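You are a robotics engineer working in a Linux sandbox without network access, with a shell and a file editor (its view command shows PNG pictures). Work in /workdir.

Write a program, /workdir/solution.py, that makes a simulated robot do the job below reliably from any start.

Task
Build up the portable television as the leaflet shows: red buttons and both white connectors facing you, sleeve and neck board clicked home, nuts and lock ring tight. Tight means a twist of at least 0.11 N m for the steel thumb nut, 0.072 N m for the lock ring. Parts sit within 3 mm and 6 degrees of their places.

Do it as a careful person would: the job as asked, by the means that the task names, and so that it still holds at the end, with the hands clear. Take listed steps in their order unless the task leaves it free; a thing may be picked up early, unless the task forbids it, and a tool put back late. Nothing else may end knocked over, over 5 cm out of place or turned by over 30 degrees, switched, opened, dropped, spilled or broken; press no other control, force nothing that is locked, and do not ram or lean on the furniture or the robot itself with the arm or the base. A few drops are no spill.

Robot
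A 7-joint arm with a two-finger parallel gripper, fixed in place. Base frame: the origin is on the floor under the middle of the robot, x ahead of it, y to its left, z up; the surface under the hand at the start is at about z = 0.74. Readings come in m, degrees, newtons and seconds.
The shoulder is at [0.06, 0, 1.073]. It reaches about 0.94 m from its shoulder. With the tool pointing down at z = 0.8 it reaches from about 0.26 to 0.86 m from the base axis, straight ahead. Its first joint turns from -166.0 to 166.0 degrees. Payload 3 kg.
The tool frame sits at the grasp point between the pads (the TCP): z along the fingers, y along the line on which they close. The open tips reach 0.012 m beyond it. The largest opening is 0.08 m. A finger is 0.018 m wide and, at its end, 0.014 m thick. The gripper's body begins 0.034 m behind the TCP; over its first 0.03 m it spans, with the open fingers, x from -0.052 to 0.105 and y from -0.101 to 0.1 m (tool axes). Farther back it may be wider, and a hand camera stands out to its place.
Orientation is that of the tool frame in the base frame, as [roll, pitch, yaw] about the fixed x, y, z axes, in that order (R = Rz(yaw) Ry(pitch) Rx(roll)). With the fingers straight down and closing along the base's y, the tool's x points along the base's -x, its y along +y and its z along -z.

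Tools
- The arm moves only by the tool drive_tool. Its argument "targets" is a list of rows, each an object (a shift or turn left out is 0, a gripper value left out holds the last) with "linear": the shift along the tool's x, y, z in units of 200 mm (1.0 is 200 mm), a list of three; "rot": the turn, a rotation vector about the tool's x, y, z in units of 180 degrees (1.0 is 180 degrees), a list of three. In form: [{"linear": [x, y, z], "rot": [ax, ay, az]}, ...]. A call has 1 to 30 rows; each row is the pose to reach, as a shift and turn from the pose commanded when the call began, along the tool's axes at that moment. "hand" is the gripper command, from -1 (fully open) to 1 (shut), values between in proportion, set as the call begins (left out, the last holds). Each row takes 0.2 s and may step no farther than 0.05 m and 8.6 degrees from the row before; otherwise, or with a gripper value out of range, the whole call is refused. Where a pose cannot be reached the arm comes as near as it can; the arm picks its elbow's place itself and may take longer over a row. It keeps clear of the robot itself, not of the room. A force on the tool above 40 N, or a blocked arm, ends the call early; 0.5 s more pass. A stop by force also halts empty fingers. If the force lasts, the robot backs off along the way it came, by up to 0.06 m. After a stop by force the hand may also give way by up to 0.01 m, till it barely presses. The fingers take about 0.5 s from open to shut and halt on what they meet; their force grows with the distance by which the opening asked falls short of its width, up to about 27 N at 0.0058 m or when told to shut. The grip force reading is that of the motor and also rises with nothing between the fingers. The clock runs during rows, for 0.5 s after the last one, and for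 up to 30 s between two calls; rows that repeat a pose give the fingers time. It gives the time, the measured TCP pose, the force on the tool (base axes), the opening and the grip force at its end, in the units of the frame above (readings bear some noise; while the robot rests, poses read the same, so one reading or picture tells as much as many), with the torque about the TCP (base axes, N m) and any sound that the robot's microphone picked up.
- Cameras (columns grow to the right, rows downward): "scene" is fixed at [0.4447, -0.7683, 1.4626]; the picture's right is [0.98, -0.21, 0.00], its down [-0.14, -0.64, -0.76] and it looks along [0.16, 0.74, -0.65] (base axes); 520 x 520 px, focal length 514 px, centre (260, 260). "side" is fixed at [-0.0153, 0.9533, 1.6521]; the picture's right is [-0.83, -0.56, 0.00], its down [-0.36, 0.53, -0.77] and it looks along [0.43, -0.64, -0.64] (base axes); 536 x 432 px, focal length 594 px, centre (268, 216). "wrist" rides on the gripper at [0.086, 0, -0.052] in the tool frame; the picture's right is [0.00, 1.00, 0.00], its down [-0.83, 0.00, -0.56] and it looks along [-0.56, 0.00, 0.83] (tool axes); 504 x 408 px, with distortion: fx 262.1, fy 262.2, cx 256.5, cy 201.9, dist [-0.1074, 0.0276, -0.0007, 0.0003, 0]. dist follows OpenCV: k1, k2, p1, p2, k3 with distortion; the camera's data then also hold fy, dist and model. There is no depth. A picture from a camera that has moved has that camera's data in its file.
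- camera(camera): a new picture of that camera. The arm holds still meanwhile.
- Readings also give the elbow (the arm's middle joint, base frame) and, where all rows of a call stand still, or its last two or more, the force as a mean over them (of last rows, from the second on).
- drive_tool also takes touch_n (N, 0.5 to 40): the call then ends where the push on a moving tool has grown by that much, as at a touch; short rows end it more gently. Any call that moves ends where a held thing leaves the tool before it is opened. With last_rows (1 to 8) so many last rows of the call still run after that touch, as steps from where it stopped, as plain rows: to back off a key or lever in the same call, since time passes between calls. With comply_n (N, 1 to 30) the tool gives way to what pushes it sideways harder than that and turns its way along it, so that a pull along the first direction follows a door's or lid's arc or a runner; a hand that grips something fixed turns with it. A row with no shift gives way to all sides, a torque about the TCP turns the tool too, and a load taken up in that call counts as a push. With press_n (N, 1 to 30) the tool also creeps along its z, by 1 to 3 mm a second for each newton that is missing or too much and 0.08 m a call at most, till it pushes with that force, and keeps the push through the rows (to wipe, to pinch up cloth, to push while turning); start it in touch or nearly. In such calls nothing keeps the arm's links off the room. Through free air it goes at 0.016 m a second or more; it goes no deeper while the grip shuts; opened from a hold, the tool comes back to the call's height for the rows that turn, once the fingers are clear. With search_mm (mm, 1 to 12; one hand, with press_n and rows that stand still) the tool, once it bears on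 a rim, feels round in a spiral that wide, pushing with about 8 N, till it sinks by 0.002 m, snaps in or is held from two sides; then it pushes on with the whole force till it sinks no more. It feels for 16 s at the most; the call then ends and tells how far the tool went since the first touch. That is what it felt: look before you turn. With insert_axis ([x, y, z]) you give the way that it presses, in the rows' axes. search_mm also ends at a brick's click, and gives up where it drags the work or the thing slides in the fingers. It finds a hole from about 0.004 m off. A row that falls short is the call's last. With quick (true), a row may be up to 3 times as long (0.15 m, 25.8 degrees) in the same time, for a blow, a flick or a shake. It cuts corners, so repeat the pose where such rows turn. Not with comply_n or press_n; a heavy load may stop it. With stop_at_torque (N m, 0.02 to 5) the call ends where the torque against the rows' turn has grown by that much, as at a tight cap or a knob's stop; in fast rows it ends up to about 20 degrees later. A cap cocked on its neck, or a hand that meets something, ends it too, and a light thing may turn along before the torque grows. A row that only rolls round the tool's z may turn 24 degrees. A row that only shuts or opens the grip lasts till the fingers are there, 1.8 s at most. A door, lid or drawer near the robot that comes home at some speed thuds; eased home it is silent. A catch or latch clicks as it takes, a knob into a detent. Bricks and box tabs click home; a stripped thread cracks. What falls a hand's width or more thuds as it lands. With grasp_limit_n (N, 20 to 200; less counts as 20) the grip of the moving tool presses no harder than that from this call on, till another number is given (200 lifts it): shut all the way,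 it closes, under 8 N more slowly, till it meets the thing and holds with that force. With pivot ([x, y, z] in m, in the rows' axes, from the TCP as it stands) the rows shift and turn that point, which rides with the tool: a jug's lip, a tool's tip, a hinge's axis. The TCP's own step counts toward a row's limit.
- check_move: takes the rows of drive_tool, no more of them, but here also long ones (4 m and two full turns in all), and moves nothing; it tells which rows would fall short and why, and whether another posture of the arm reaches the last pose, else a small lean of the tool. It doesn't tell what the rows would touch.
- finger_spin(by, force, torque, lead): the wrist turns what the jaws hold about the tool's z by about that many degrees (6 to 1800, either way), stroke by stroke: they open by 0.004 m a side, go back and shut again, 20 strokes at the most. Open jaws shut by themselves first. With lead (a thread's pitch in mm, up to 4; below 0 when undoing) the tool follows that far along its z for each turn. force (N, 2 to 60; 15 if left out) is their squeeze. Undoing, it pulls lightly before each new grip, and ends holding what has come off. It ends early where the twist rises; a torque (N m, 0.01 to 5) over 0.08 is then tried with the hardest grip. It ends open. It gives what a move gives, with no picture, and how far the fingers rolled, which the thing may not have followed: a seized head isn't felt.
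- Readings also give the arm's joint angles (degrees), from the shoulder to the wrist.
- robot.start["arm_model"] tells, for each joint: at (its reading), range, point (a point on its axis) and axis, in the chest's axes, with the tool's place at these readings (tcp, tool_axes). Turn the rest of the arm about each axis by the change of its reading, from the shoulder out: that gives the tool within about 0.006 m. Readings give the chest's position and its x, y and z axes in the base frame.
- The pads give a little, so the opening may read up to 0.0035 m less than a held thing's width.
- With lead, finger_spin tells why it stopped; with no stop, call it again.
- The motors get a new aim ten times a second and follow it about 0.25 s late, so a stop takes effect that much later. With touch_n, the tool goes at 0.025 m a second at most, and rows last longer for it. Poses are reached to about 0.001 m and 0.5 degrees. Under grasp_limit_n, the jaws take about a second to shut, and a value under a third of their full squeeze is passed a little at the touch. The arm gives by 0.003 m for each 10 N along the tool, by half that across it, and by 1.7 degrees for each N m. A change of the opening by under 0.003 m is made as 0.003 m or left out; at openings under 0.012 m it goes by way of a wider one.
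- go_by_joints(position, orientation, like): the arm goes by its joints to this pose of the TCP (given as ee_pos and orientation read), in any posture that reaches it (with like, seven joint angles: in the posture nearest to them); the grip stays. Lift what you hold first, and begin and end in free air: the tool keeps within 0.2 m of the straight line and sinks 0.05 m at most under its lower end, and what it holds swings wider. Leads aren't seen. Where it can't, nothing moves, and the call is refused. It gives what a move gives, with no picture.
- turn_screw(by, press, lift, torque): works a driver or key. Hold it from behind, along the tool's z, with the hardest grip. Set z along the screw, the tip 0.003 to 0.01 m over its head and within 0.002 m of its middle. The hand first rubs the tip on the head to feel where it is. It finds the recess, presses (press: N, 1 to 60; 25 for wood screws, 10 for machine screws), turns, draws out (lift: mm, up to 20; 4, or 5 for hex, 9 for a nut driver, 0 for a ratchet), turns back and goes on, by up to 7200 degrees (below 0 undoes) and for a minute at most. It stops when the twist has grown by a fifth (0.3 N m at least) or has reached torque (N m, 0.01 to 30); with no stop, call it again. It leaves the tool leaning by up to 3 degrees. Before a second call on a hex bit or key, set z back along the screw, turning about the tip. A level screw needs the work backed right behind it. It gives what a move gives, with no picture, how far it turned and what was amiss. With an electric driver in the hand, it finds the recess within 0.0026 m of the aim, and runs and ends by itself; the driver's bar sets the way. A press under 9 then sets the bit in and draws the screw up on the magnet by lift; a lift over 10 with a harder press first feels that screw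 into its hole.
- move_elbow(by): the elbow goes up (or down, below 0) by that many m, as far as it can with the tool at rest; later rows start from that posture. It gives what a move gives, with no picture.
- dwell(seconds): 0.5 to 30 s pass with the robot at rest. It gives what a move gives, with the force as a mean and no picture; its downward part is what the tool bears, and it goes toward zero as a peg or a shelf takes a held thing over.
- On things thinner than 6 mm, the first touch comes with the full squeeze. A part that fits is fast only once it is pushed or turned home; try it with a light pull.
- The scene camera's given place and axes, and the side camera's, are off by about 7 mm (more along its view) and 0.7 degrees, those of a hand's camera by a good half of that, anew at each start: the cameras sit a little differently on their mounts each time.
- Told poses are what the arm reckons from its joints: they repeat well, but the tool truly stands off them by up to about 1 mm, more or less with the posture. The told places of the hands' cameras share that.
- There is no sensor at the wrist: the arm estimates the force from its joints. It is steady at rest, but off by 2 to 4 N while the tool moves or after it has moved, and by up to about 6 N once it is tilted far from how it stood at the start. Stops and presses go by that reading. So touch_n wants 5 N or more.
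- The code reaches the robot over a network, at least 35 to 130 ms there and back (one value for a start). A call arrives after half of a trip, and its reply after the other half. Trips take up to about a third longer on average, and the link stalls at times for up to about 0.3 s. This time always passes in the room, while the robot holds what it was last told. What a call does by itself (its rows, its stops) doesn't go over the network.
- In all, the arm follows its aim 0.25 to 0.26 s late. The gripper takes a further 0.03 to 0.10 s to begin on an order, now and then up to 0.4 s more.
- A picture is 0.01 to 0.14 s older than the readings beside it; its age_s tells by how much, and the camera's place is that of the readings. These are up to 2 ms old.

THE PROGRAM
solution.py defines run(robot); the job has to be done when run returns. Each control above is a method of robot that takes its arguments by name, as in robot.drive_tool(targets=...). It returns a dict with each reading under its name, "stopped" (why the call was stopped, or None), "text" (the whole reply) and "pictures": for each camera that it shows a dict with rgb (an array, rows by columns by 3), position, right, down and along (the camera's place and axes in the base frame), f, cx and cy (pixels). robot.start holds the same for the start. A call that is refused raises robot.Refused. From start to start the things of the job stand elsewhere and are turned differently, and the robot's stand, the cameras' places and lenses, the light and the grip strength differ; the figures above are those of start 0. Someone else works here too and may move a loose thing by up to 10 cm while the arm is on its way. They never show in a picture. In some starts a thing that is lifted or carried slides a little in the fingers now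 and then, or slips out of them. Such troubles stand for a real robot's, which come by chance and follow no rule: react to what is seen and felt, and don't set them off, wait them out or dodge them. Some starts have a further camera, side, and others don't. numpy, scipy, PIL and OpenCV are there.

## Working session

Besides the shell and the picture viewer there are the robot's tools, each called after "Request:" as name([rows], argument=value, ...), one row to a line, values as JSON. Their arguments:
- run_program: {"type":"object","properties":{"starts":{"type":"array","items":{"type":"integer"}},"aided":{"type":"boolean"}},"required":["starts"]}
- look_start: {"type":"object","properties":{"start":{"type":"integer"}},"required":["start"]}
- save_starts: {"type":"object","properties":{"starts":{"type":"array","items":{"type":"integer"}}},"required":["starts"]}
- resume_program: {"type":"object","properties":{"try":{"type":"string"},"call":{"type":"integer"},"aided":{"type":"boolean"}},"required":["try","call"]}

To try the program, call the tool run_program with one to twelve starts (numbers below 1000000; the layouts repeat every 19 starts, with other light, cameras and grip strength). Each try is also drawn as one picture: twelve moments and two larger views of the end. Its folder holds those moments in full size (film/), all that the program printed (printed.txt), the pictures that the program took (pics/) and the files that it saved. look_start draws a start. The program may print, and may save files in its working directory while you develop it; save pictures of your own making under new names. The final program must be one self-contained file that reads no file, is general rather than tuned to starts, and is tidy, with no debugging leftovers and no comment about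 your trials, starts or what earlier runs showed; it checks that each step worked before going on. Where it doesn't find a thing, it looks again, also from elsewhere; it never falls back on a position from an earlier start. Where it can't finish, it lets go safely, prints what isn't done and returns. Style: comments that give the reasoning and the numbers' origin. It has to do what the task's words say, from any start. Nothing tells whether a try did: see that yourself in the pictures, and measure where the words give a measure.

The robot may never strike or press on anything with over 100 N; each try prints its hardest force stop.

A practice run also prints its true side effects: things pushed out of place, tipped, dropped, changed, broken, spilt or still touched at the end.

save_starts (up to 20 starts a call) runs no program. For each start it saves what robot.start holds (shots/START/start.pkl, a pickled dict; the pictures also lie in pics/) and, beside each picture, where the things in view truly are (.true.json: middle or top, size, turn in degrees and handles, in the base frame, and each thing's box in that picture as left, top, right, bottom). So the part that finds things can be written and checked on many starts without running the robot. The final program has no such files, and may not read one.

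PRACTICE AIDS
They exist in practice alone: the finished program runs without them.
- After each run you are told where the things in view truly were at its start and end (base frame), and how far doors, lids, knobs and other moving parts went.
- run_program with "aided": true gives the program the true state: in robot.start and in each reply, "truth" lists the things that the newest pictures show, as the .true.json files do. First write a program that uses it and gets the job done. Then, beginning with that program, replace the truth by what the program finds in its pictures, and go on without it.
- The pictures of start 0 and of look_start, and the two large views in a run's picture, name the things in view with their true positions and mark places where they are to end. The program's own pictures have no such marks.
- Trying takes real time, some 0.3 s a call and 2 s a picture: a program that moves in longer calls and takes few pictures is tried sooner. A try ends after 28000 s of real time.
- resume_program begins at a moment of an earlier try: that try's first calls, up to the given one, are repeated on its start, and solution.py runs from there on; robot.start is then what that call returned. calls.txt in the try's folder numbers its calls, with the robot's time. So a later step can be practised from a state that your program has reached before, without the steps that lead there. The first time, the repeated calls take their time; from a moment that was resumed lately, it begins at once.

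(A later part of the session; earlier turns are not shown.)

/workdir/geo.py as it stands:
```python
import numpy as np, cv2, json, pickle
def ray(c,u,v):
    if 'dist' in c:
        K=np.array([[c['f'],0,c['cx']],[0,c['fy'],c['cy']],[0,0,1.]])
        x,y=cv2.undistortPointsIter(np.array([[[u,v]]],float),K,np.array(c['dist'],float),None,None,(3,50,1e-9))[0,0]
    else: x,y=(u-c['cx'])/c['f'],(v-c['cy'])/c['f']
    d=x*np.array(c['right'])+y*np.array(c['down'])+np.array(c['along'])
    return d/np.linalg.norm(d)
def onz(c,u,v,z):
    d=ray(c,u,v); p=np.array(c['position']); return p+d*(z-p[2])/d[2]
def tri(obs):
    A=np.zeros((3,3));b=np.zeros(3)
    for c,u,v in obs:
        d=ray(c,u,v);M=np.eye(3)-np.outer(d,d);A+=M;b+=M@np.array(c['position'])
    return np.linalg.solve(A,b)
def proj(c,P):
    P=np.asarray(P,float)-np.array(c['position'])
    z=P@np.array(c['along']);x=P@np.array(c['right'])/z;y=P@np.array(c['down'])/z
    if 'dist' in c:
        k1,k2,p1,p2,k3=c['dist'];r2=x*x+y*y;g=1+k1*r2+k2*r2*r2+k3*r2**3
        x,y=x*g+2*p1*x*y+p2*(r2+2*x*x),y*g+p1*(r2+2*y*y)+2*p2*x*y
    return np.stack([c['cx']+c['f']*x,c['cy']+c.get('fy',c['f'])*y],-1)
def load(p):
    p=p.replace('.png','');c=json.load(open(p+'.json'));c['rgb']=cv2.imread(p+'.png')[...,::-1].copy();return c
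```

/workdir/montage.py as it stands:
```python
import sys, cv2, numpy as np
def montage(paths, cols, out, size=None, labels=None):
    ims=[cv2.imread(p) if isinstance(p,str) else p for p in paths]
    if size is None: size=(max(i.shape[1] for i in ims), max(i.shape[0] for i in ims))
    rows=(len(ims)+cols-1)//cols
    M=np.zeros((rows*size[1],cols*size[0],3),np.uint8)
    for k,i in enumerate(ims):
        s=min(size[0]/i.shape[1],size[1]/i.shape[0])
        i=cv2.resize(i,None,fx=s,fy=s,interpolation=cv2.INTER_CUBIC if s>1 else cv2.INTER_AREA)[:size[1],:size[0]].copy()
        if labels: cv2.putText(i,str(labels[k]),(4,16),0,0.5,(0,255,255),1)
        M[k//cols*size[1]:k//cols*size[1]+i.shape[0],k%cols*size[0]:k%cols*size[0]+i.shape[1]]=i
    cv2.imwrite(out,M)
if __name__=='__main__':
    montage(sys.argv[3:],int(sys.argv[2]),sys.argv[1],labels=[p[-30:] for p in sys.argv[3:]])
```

View /workdir/tmp/m1.png

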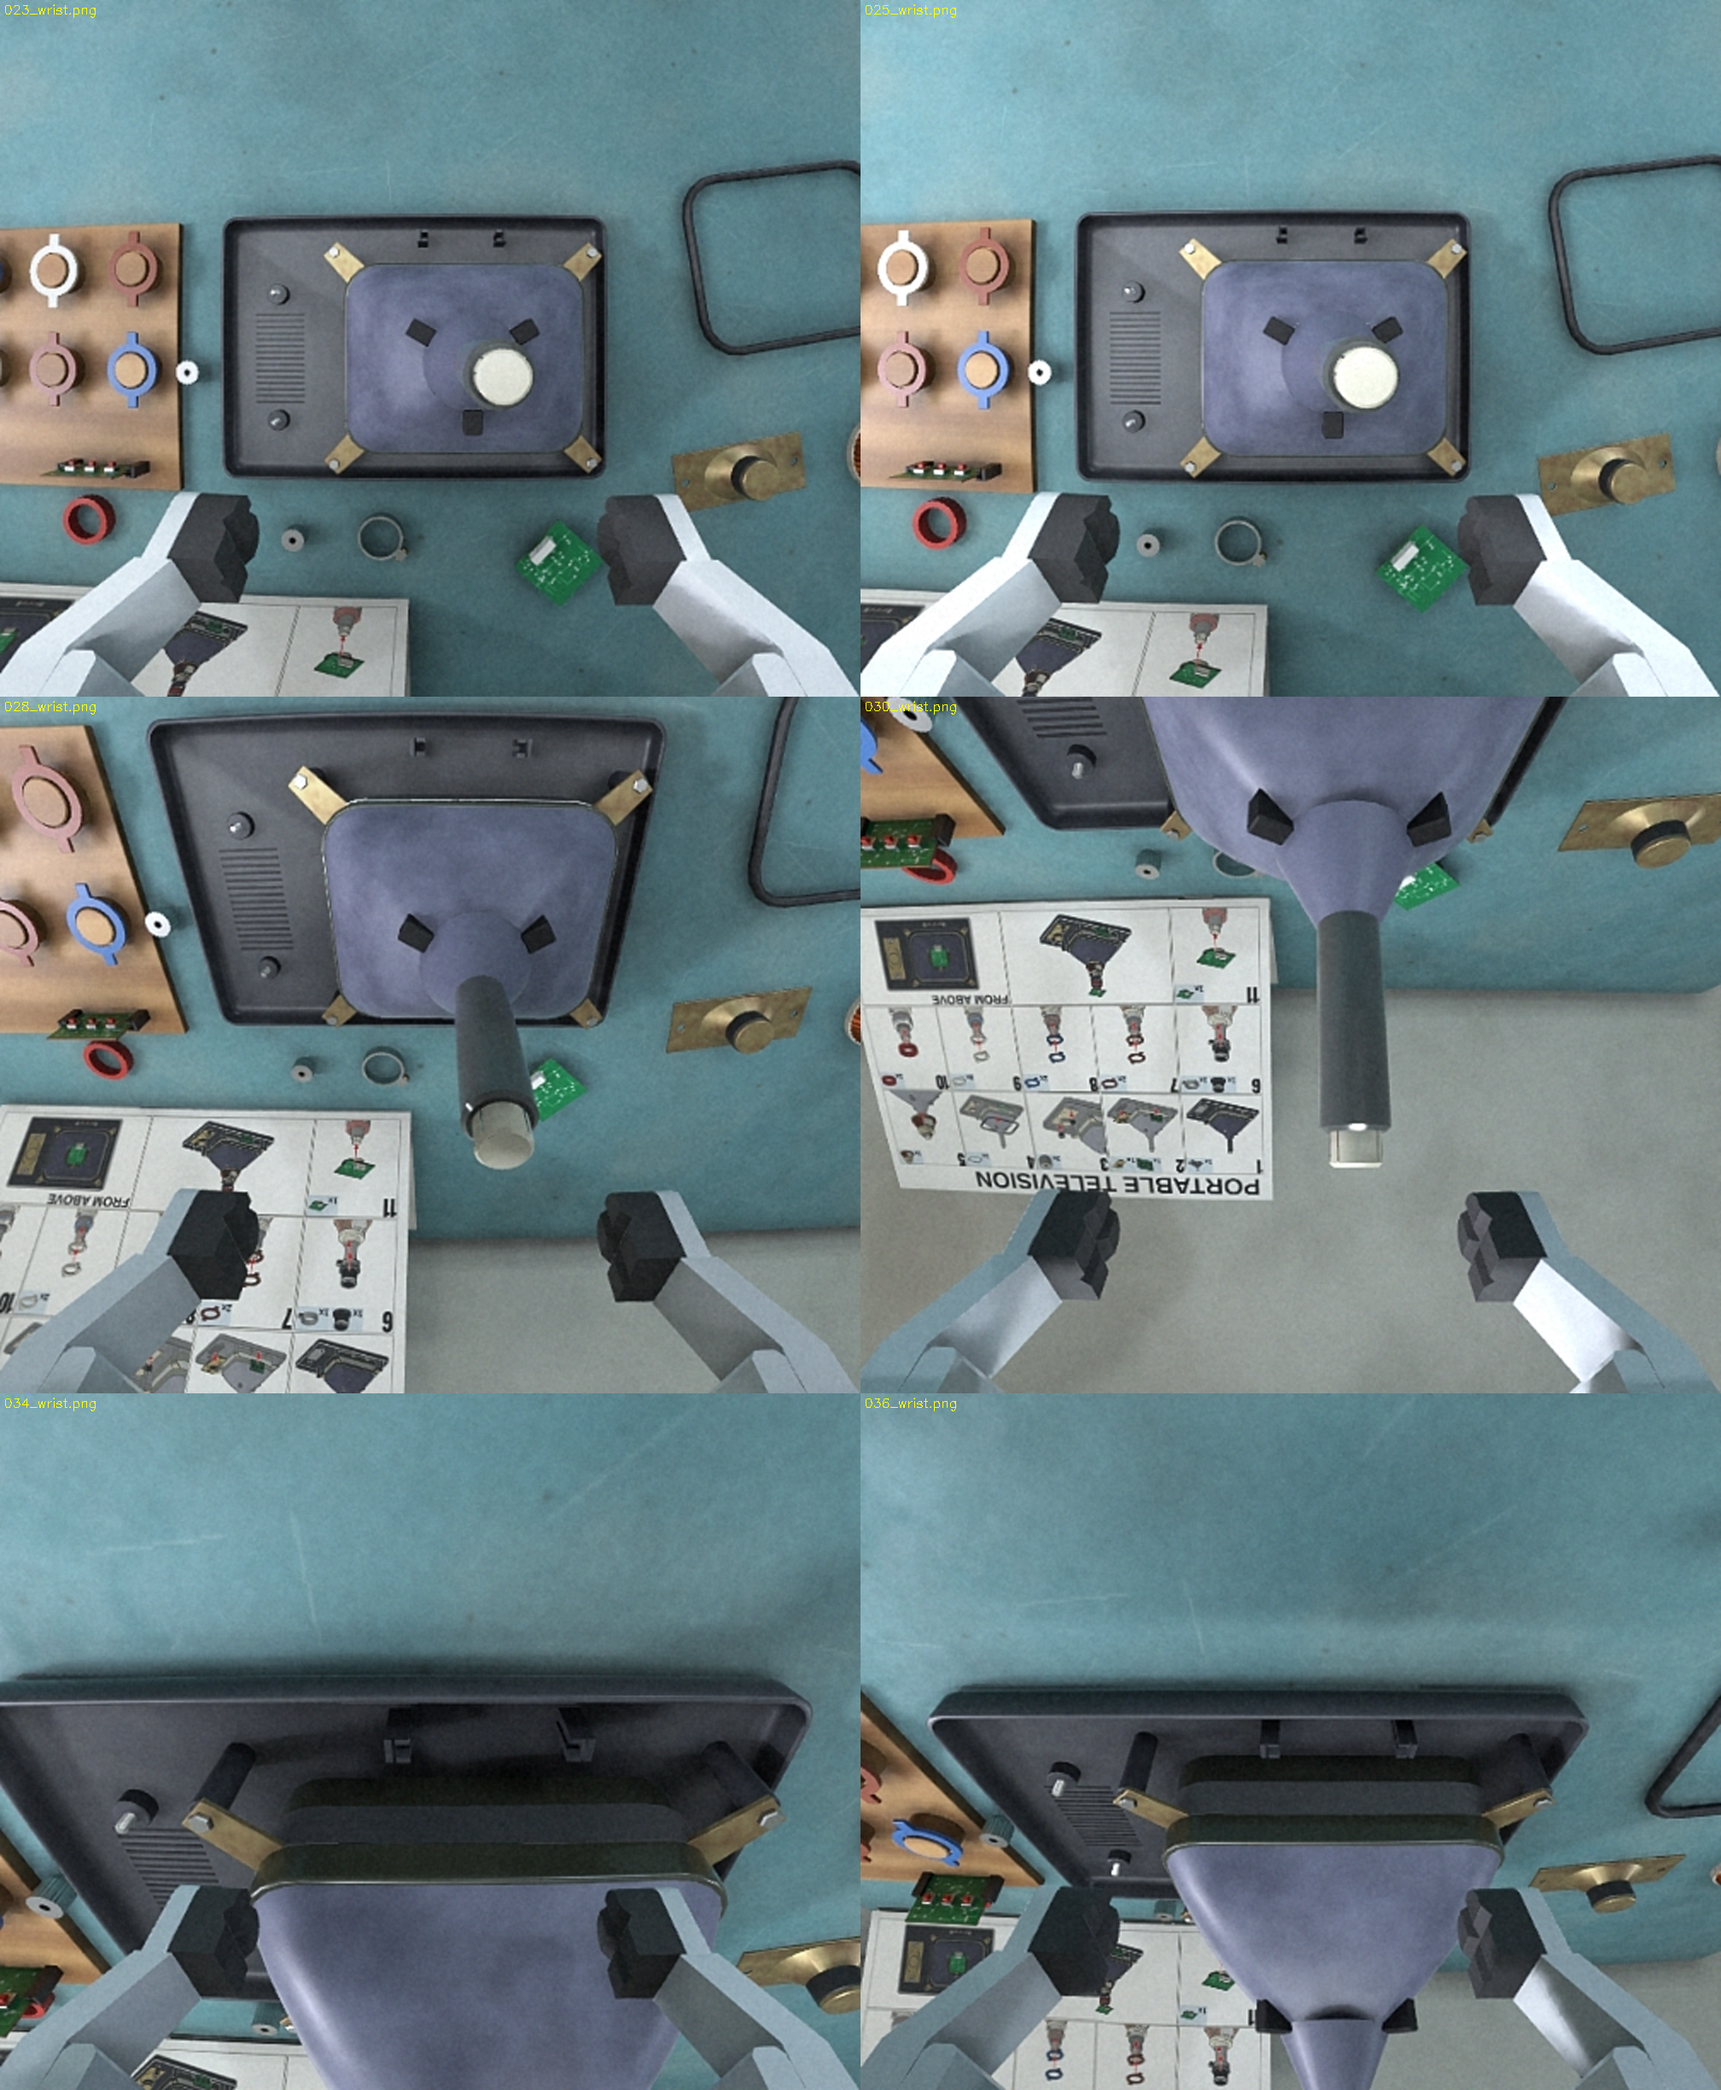

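View /workdir/tmp/m2.png

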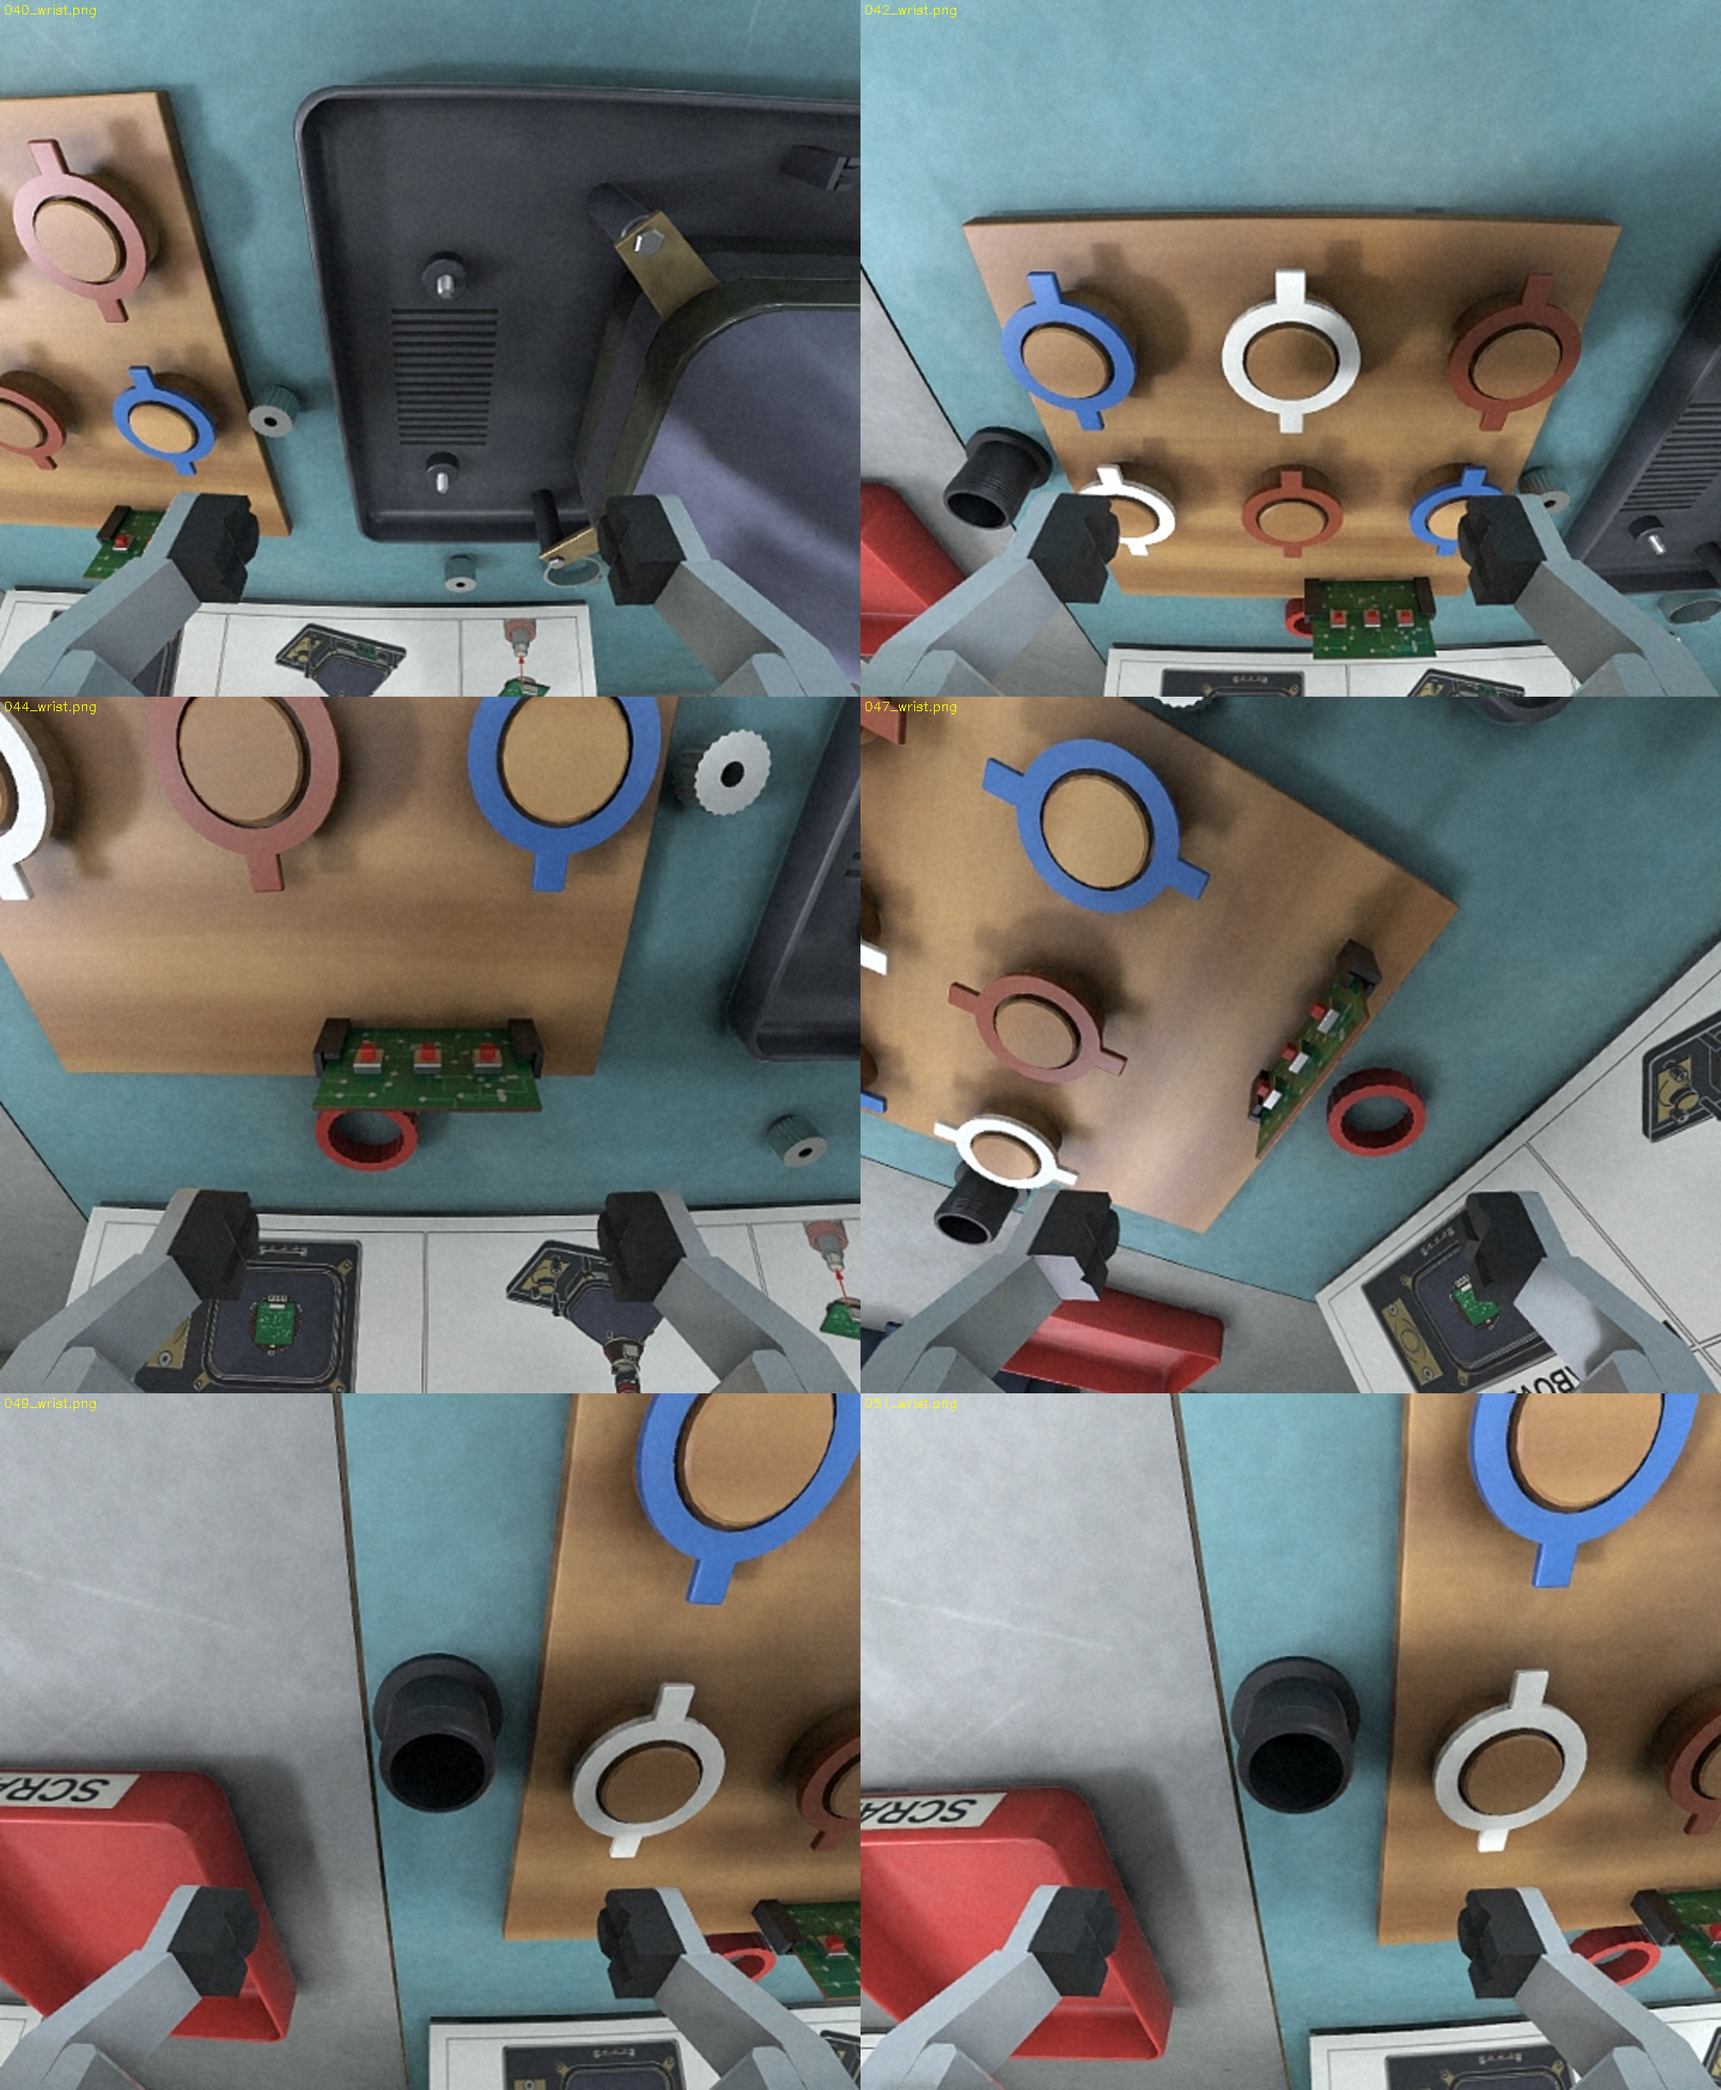

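View /workdir/tmp/m3.png

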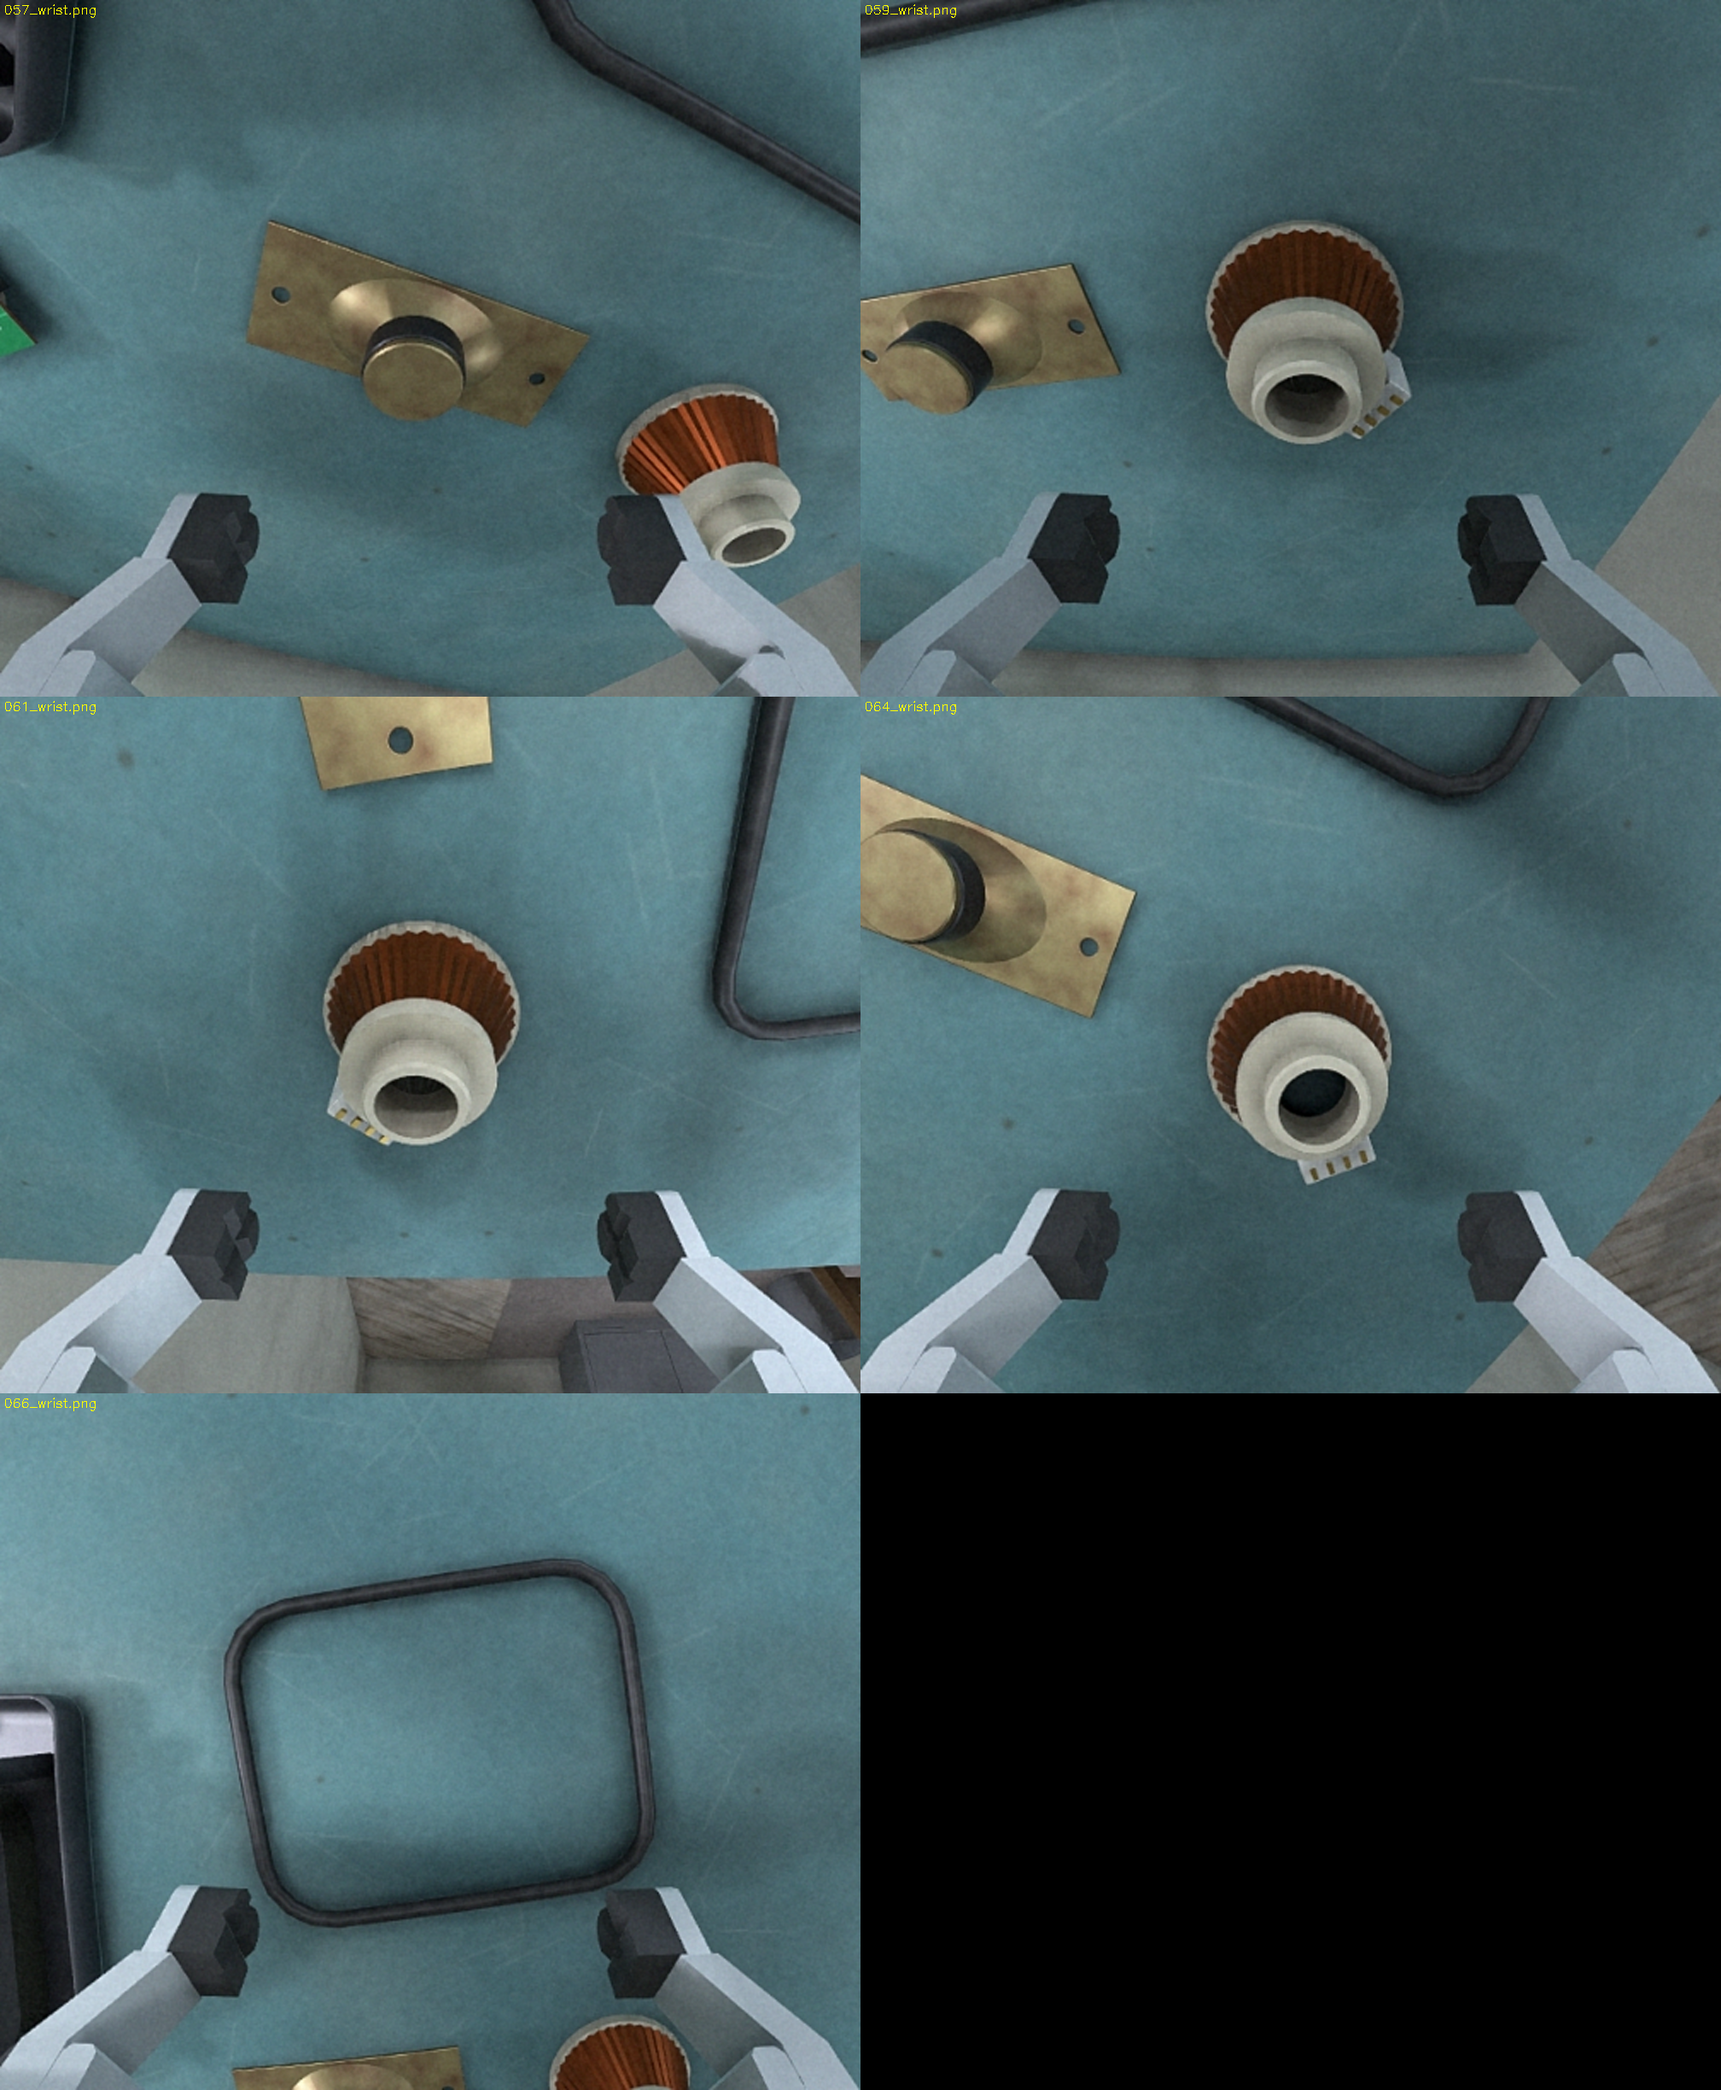

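```bash
cd /workdir; cat > ba.py <<'E'
from geo import *
import glob,sys,itertools,time
from scipy.spatial.transform import Rotation as Rot
from scipy.optimize import least_squares
np.set_printoptions(precision=3,suppress=True,linewidth=150)
def und(c,uv):
    K=np.array([[c['f'],0,c['cx']],[0,c['fy'],c['cy']],[0,0,1.]])
    n=cv2.undistortPointsIter(np.asarray(uv,float).reshape(-1,1,2),K,np.array(c['dist'],float),None,None,(3,30,1e-9))[:,0]
    return np.c_[n,np.ones(len(n))]
def axes(c):
    R=np.array([c['right'],c['down'],c['along']]).T; U,_,V=np.linalg.svd(R); return U@V
def fmask():
    m=np.full((408,504),255,np.uint8)
    cv2.fillPoly(m,[np.array([[85,255],[175,255],[175,385],[120,408],[0,408],[0,335]]),np.array([[325,255],[430,255],[504,335],[504,408],[380,408],[325,385]])],0)
    m[385:]=0
    return m
def feats(c):
    g=cv2.cvtColor(c['rgb'],cv2.COLOR_RGB2GRAY)
    s=cv2.SIFT_create(1500,contrastThreshold=0.015,enable_precise_upscale=True)
    k,d=s.detectAndCompute(g,fmask())
    d=np.sqrt(d/d.sum(1,keepdims=True))
    return und(c,[p.pt for p in k]),d,np.array([p.size for p in k])
def matches(cs):
    F=[feats(c) for c in cs]; out=[]
    for i,j in itertools.combinations(range(len(cs)),2):
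        S=F[i][1]@F[j][1].T; b=S.argmax(1); d=np.sqrt(np.maximum(0,2-2*np.sort(S,1)[:,-2:]))
        ok=(d[:,1]<0.8*d[:,0])&(S.argmax(0)[b]==np.arange(len(b)))
        for a in np.nonzero(ok)[0]: out.append((i,j,*F[i][0][a],*F[j][0][b[a]],F[i][2][a]+F[j][2][b[a]]))
    return np.array(out)
def resid(x,M,Rs,Ps,extra=None):
    dR=Rot.from_rotvec(np.radians(x[3:6])).as_matrix()
    R=Rs@dR; P=Ps+Rs@(x[:3]/1000)
    if extra is not None: P=P+extra/1000
    i,j=M[:,0].astype(int),M[:,1].astype(int)
    a=np.einsum('nij,nj->ni',R[i],M[:,2:5]); b=np.einsum('nij,nj->ni',R[j],M[:,5:8])
    n=np.cross(a,b); nn=np.linalg.norm(n,axis=1); w=P[j]-P[i]
    ta=np.einsum('ni,ni->n',np.cross(w,b),n)/nn**2; tb=np.einsum('ni,ni->n',np.cross(w,a),n)/nn**2
    gap=np.einsum('ni,ni->n',w,n)/nn
    X=(P[i]+a*ta[:,None]+P[j]+b*tb[:,None])/2
    return gap/np.hypot(ta,tb)*262,X,ta,tb,nn
def calib(cs,verbose=True):
    Rs=np.array([axes(c) for c in cs]); Ps=np.array([c['position'] for c in cs])
    M=matches(cs); x=np.zeros(6)
    for gate,fs in ((15,3),(4,1),(1.5,0.4),(1.2,0.3)):
        r,X,ta,tb,nn=resid(x,M,Rs,Ps)
        ok=(abs(r)<gate)&(ta>0.05)&(tb>0.05)&(X[:,2]>0.72)&(X[:,2]<1.05)&(nn>0.1)&(M[:,8]<12)
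        s=least_squares(lambda x:resid(x,M[ok],Rs,Ps)[0],x,loss='cauchy',f_scale=fs); x=s.x
        r=resid(x,M[ok],Rs,Ps)[0]
    if verbose: print(ok.sum(),'x',x,'med',np.median(abs(r)).round(3),'sd',np.sqrt(np.diag(np.linalg.inv(s.jac.T@s.jac)))*0.4)
    return x,M[ok],Rs,Ps
def fix(c,x):
    c=dict(c);R=axes(c);c['position']=np.array(c['position'])+R@(np.array(x[:3])/1000);R=R@Rot.from_rotvec(np.radians(x[3:6])).as_matrix()
    c['right'],c['down'],c['along']=R.T;return c
if __name__=='__main__':
    fs=sorted(glob.glob(sys.argv[1]+'/pics/*wrist.png'));cs=[load(f) for f in fs]
    calib(cs[:9]);calib(cs[9:]); x,M,Rs,Ps=calib(cs)
    r,X,*_=resid(x,M,Rs,Ps)
    h,e=np.histogram(X[:,2],np.arange(0.73,0.77,0.001));print(list(zip(e.round(3).tolist(),h.tolist())))
    n=len(cs)
    s=least_squares(lambda y:np.r_[resid(y[:6],M,Rs,Ps,y[6:].reshape(n,3))[0],y[6:]*0.6],np.r_[x,np.zeros(3*n)],loss='cauchy',f_scale=0.4)
    print(s.x[:6],np.median(abs(s.fun[:len(M)])));print(np.c_[Ps,s.x[6:].reshape(n,3)])
E
python3 ba.py runs/004_start11
```

```text
891 x [ 2.382 -2.136  1.279  0.113  0.208 -0.245] med 0.179 sd [0.223 0.23  0.588 0.03  0.033 0.056]
163 x [ 2.235 -1.903  2.091  0.18   0.143 -0.192] med 0.234 sd [0.201 0.398 0.337 0.067 0.061 0.036]
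1650 x [ 2.489 -2.314  2.305  0.156  0.192 -0.209] med 0.199 sd [0.126 0.143 0.121 0.02  0.017 0.017]
[(0.73, 0), (0.731, 3), (0.732, 1), (0.733, 6), (0.734, 4), (0.735, 5), (0.736, 2), (0.737, 4), (0.738, 6), (0.739, 16), (0.74, 11), (0.741, 9), (0.742, 21), (0.743, 17), (0.744, 20), (0.745, 27), (0.746, 21), (0.747, 23), (0.748, 35), (0.749, 20), (0.75, 10), (0.751, 15), (0.752, 10), (0.753, 22), (0.754, 15), (0.755, 44), (0.756, 35), (0.757, 30), (0.758, 48), (0.759, 49), (0.76, 41), (0.761, 57), (0.762, 58), (0.763, 12), (0.764, 17), (0.765, 18), (0.766, 25), (0.767, 9), (0.768, 12), (0.769, 16)]
[ 2.373 -1.88   1.783  0.159  0.182 -0.104] 0.15851952801802538
[[ 0.451 -0.029  1.078  0.412  0.032  0.46 ]
 [ 0.425 -0.331  1.099 -0.328  0.148 -0.18 ]
 [ 0.615 -0.331  1.111  0.234 -0.188 -0.31 ]
 [ 0.573 -0.411  1.118 -0.033 -0.17  -0.352]
 [ 0.667 -0.412  1.118 -0.045 -0.4   -0.08 ]
 [ 0.353 -0.33   1.075 -0.069 -0.012  0.041]
 [ 0.573 -0.249  1.118 -0.003  0.091 -0.267]
 [ 0.666 -0.206  1.127  0.108  0.026 -0.289]
 [ 0.424 -0.33   1.099  0.254  0.015 -0.273]
 [ 0.619 -0.101  1.101 -0.145  0.046  0.115]
 [ 0.619 -0.101  1.091 -0.133 -0.055  0.348]
 [ 0.537 -0.1    1.056 -0.062 -0.136  0.646]
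 [ 0.482 -0.101  0.976 -0.304 -0.192  1.032]
 [ 0.45  -0.1    0.884 -0.027  0.12  -0.018]
 [ 0.383 -0.1    0.891  0.988  0.023  0.527]
 [ 0.509 -0.23   0.893  0.162  0.019 -0.089]
 [ 0.475 -0.41   0.875 -0.429 -0.093  0.228]
 [ 0.636 -0.37   0.877 -0.278 -0.149 -0.234]
 [ 0.67  -0.302  0.886 -0.315  0.453 -0.028]
 [ 0.559 -0.54   0.859  0.165  0.11  -0.269]
 [ 0.562 -0.537  0.861  0.195 -0.037  0.023]
 [ 0.643  0.117  0.881  0.036  0.468  0.204]
 [ 0.627  0.29   0.888 -0.262 -0.083 -0.276]
 [ 0.707  0.21   0.888 -0.052  0.183  0.044]
 [ 0.68   0.251  0.911  0.193 -0.1    0.224]
 [ 0.525  0.2    0.946  1.454  0.044 -0.066]]
```

```bash
cd /workdir; cat > meas.py <<'E'
from ba import *
X11=[2.45,-2.2,2.1,0.156,0.19,-0.2]
def L(run,n,x=X11): return fix(load(f'runs/{run}/pics/{n:03d}_wrist'),x)
def plane(c,o,eu,ev,w,h,s,grid=0.005,gain=1.0,lab=('',''),txt=''):
    """picture resampled on the plane o+u*eu+v*ev, u right, v up; ticks in mm"""
    u,v=np.meshgrid(np.arange(-w/2,w/2,s),np.arange(h/2,-h/2,-s))
    P=np.array(o)+u[...,None]*np.array(eu)+v[...,None]*np.array(ev)
    q=proj(c,P).astype(np.float32)
    im=cv2.remap(c['rgb'][...,::-1],q[...,0],q[...,1],cv2.INTER_CUBIC)
    im=(255*(im/255.)**(1/gain)).astype(np.uint8)
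    ov=im.copy()
    for k in range(-100,101):
        a=int(round((k*grid+w/2)/s)); b=int(round((h/2-k*grid)/s)); col=(0,255,255) if k%2==0 else (0,160,160)
        if k==0: col=(0,0,255)
        cv2.line(ov,(a,0),(a,im.shape[0]),col,1); cv2.line(ov,(0,b),(im.shape[1],b),col,1)
    im=cv2.addWeighted(im,0.75,ov,0.25,0)
    for k in range(-100,101,2):
        a=int(round((k*grid+w/2)/s)); b=int(round((h/2-k*grid)/s))
        cv2.putText(im,f'{k*grid*1000:.0f}',(a+1,10),0,0.33,(255,255,255),1); cv2.putText(im,f'{k*grid*1000:.0f}',(0,b-1),0,0.33,(255,255,255),1)
    cv2.putText(im,txt,(25,26),0,0.45,(0,255,255),1)
    return im
def top(c,o,w,h,s,**k): return plane(c,o,[1,0,0],[0,1,0],w,h,s,**k)
E
python3 -c "
from meas import *
R='004_start11'
c={n:L(R,n) for n in (23,25,28,30,34,36,40,42,44,47)}
k=504/868
def T(*o): return tri([(c[n],(u-ox)*k-.5+.29,(v-oy)*k-.5+.29) for n,u,v in o for ox,oy in [{23:(0,0),25:(868,0),28:(0,703),30:(868,703),34:(0,1405),36:(868,1405),40:(0,0),42:(868,0),44:(0,703),47:(868,703)}[n]]])*1000
print('neck top',T((23,507,380),(28,508,1153),(30,1367,1175)))
print('stud1',T((23,277,296),(34,124,1842),(36,1067,1805),(40,449,294)))
print('stud2',T((23,277,424),(36,1124,1886),(40,446,492)))
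print('post-',T((23,427,240),(28,423,753),(34,401,1767),(36,1280,1766)))
print('post+',T((23,504,240),(28,526,755),(34,584,1765),(36,1418,1766)))
print('bolt--',T((23,336,254),(28,302,788),(34,200,1838),(40,654,243)))
print('bolt-+',T((23,598,254),(28,648,793),(34,776,1835)))
print('bolt+-',T((23,337,467),(28,336,1027),(40,561,566)))
"

```

```text
neck top [624.672 -79.899 971.378]
stud1 [ 575.943 -224.622  757.002]
stud2 [ 674.437 -224.672  757.749]
post- [ 534.295 -108.929  763.063]
post+ [534.247 -50.246 762.839]
bolt-- [ 549.041 -172.711  781.219]
bolt-+ [549.478  14.103 781.65 ]
bolt+- [ 700.482 -172.166  780.779]
```

```bash
cd /workdir; python3 -c "
from meas import *
from montage import montage
R='004_start11'
c={n:L(R,n) for n in (23,25,28,30,34,36,40,42,44,47,49,57,59,64)}
a=plane(c[30],[0.625,-0.08,0.90],[0,-1,0],[0,0,1],0.12,0.17,0.0002,txt='neck z0=900')
b=plane(c[36],[0.625,-0.08,0.82],[0,-1,0],[0,0,1],0.2,0.17,0.0002,gain=1.4,txt='tube z0=820')
cv2.imwrite('tmp/a.png',np.hstack([a,b]))
ims=[top(c[28],[0.5345,-0.08,0.763],0.04,0.09,0.00015,gain=2.2,txt='posts763'),top(c[34],[0.5345,-0.08,0.763],0.04,0.09,0.00015,gain=2.2),top(c[40],[0.576,-0.225,0.757],0.04,0.09,0.00015,gain=1.5,txt='stud757'),
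plane(c[36],[0.5305,-0.08,0.76],[0,-1,0],[0,0,1],0.09,0.09,0.00015,gain=2.2,txt='posts x=530.5')]
cv2.imwrite('tmp/b.png',np.hstack(ims))
"

```

```text
(no output)
```

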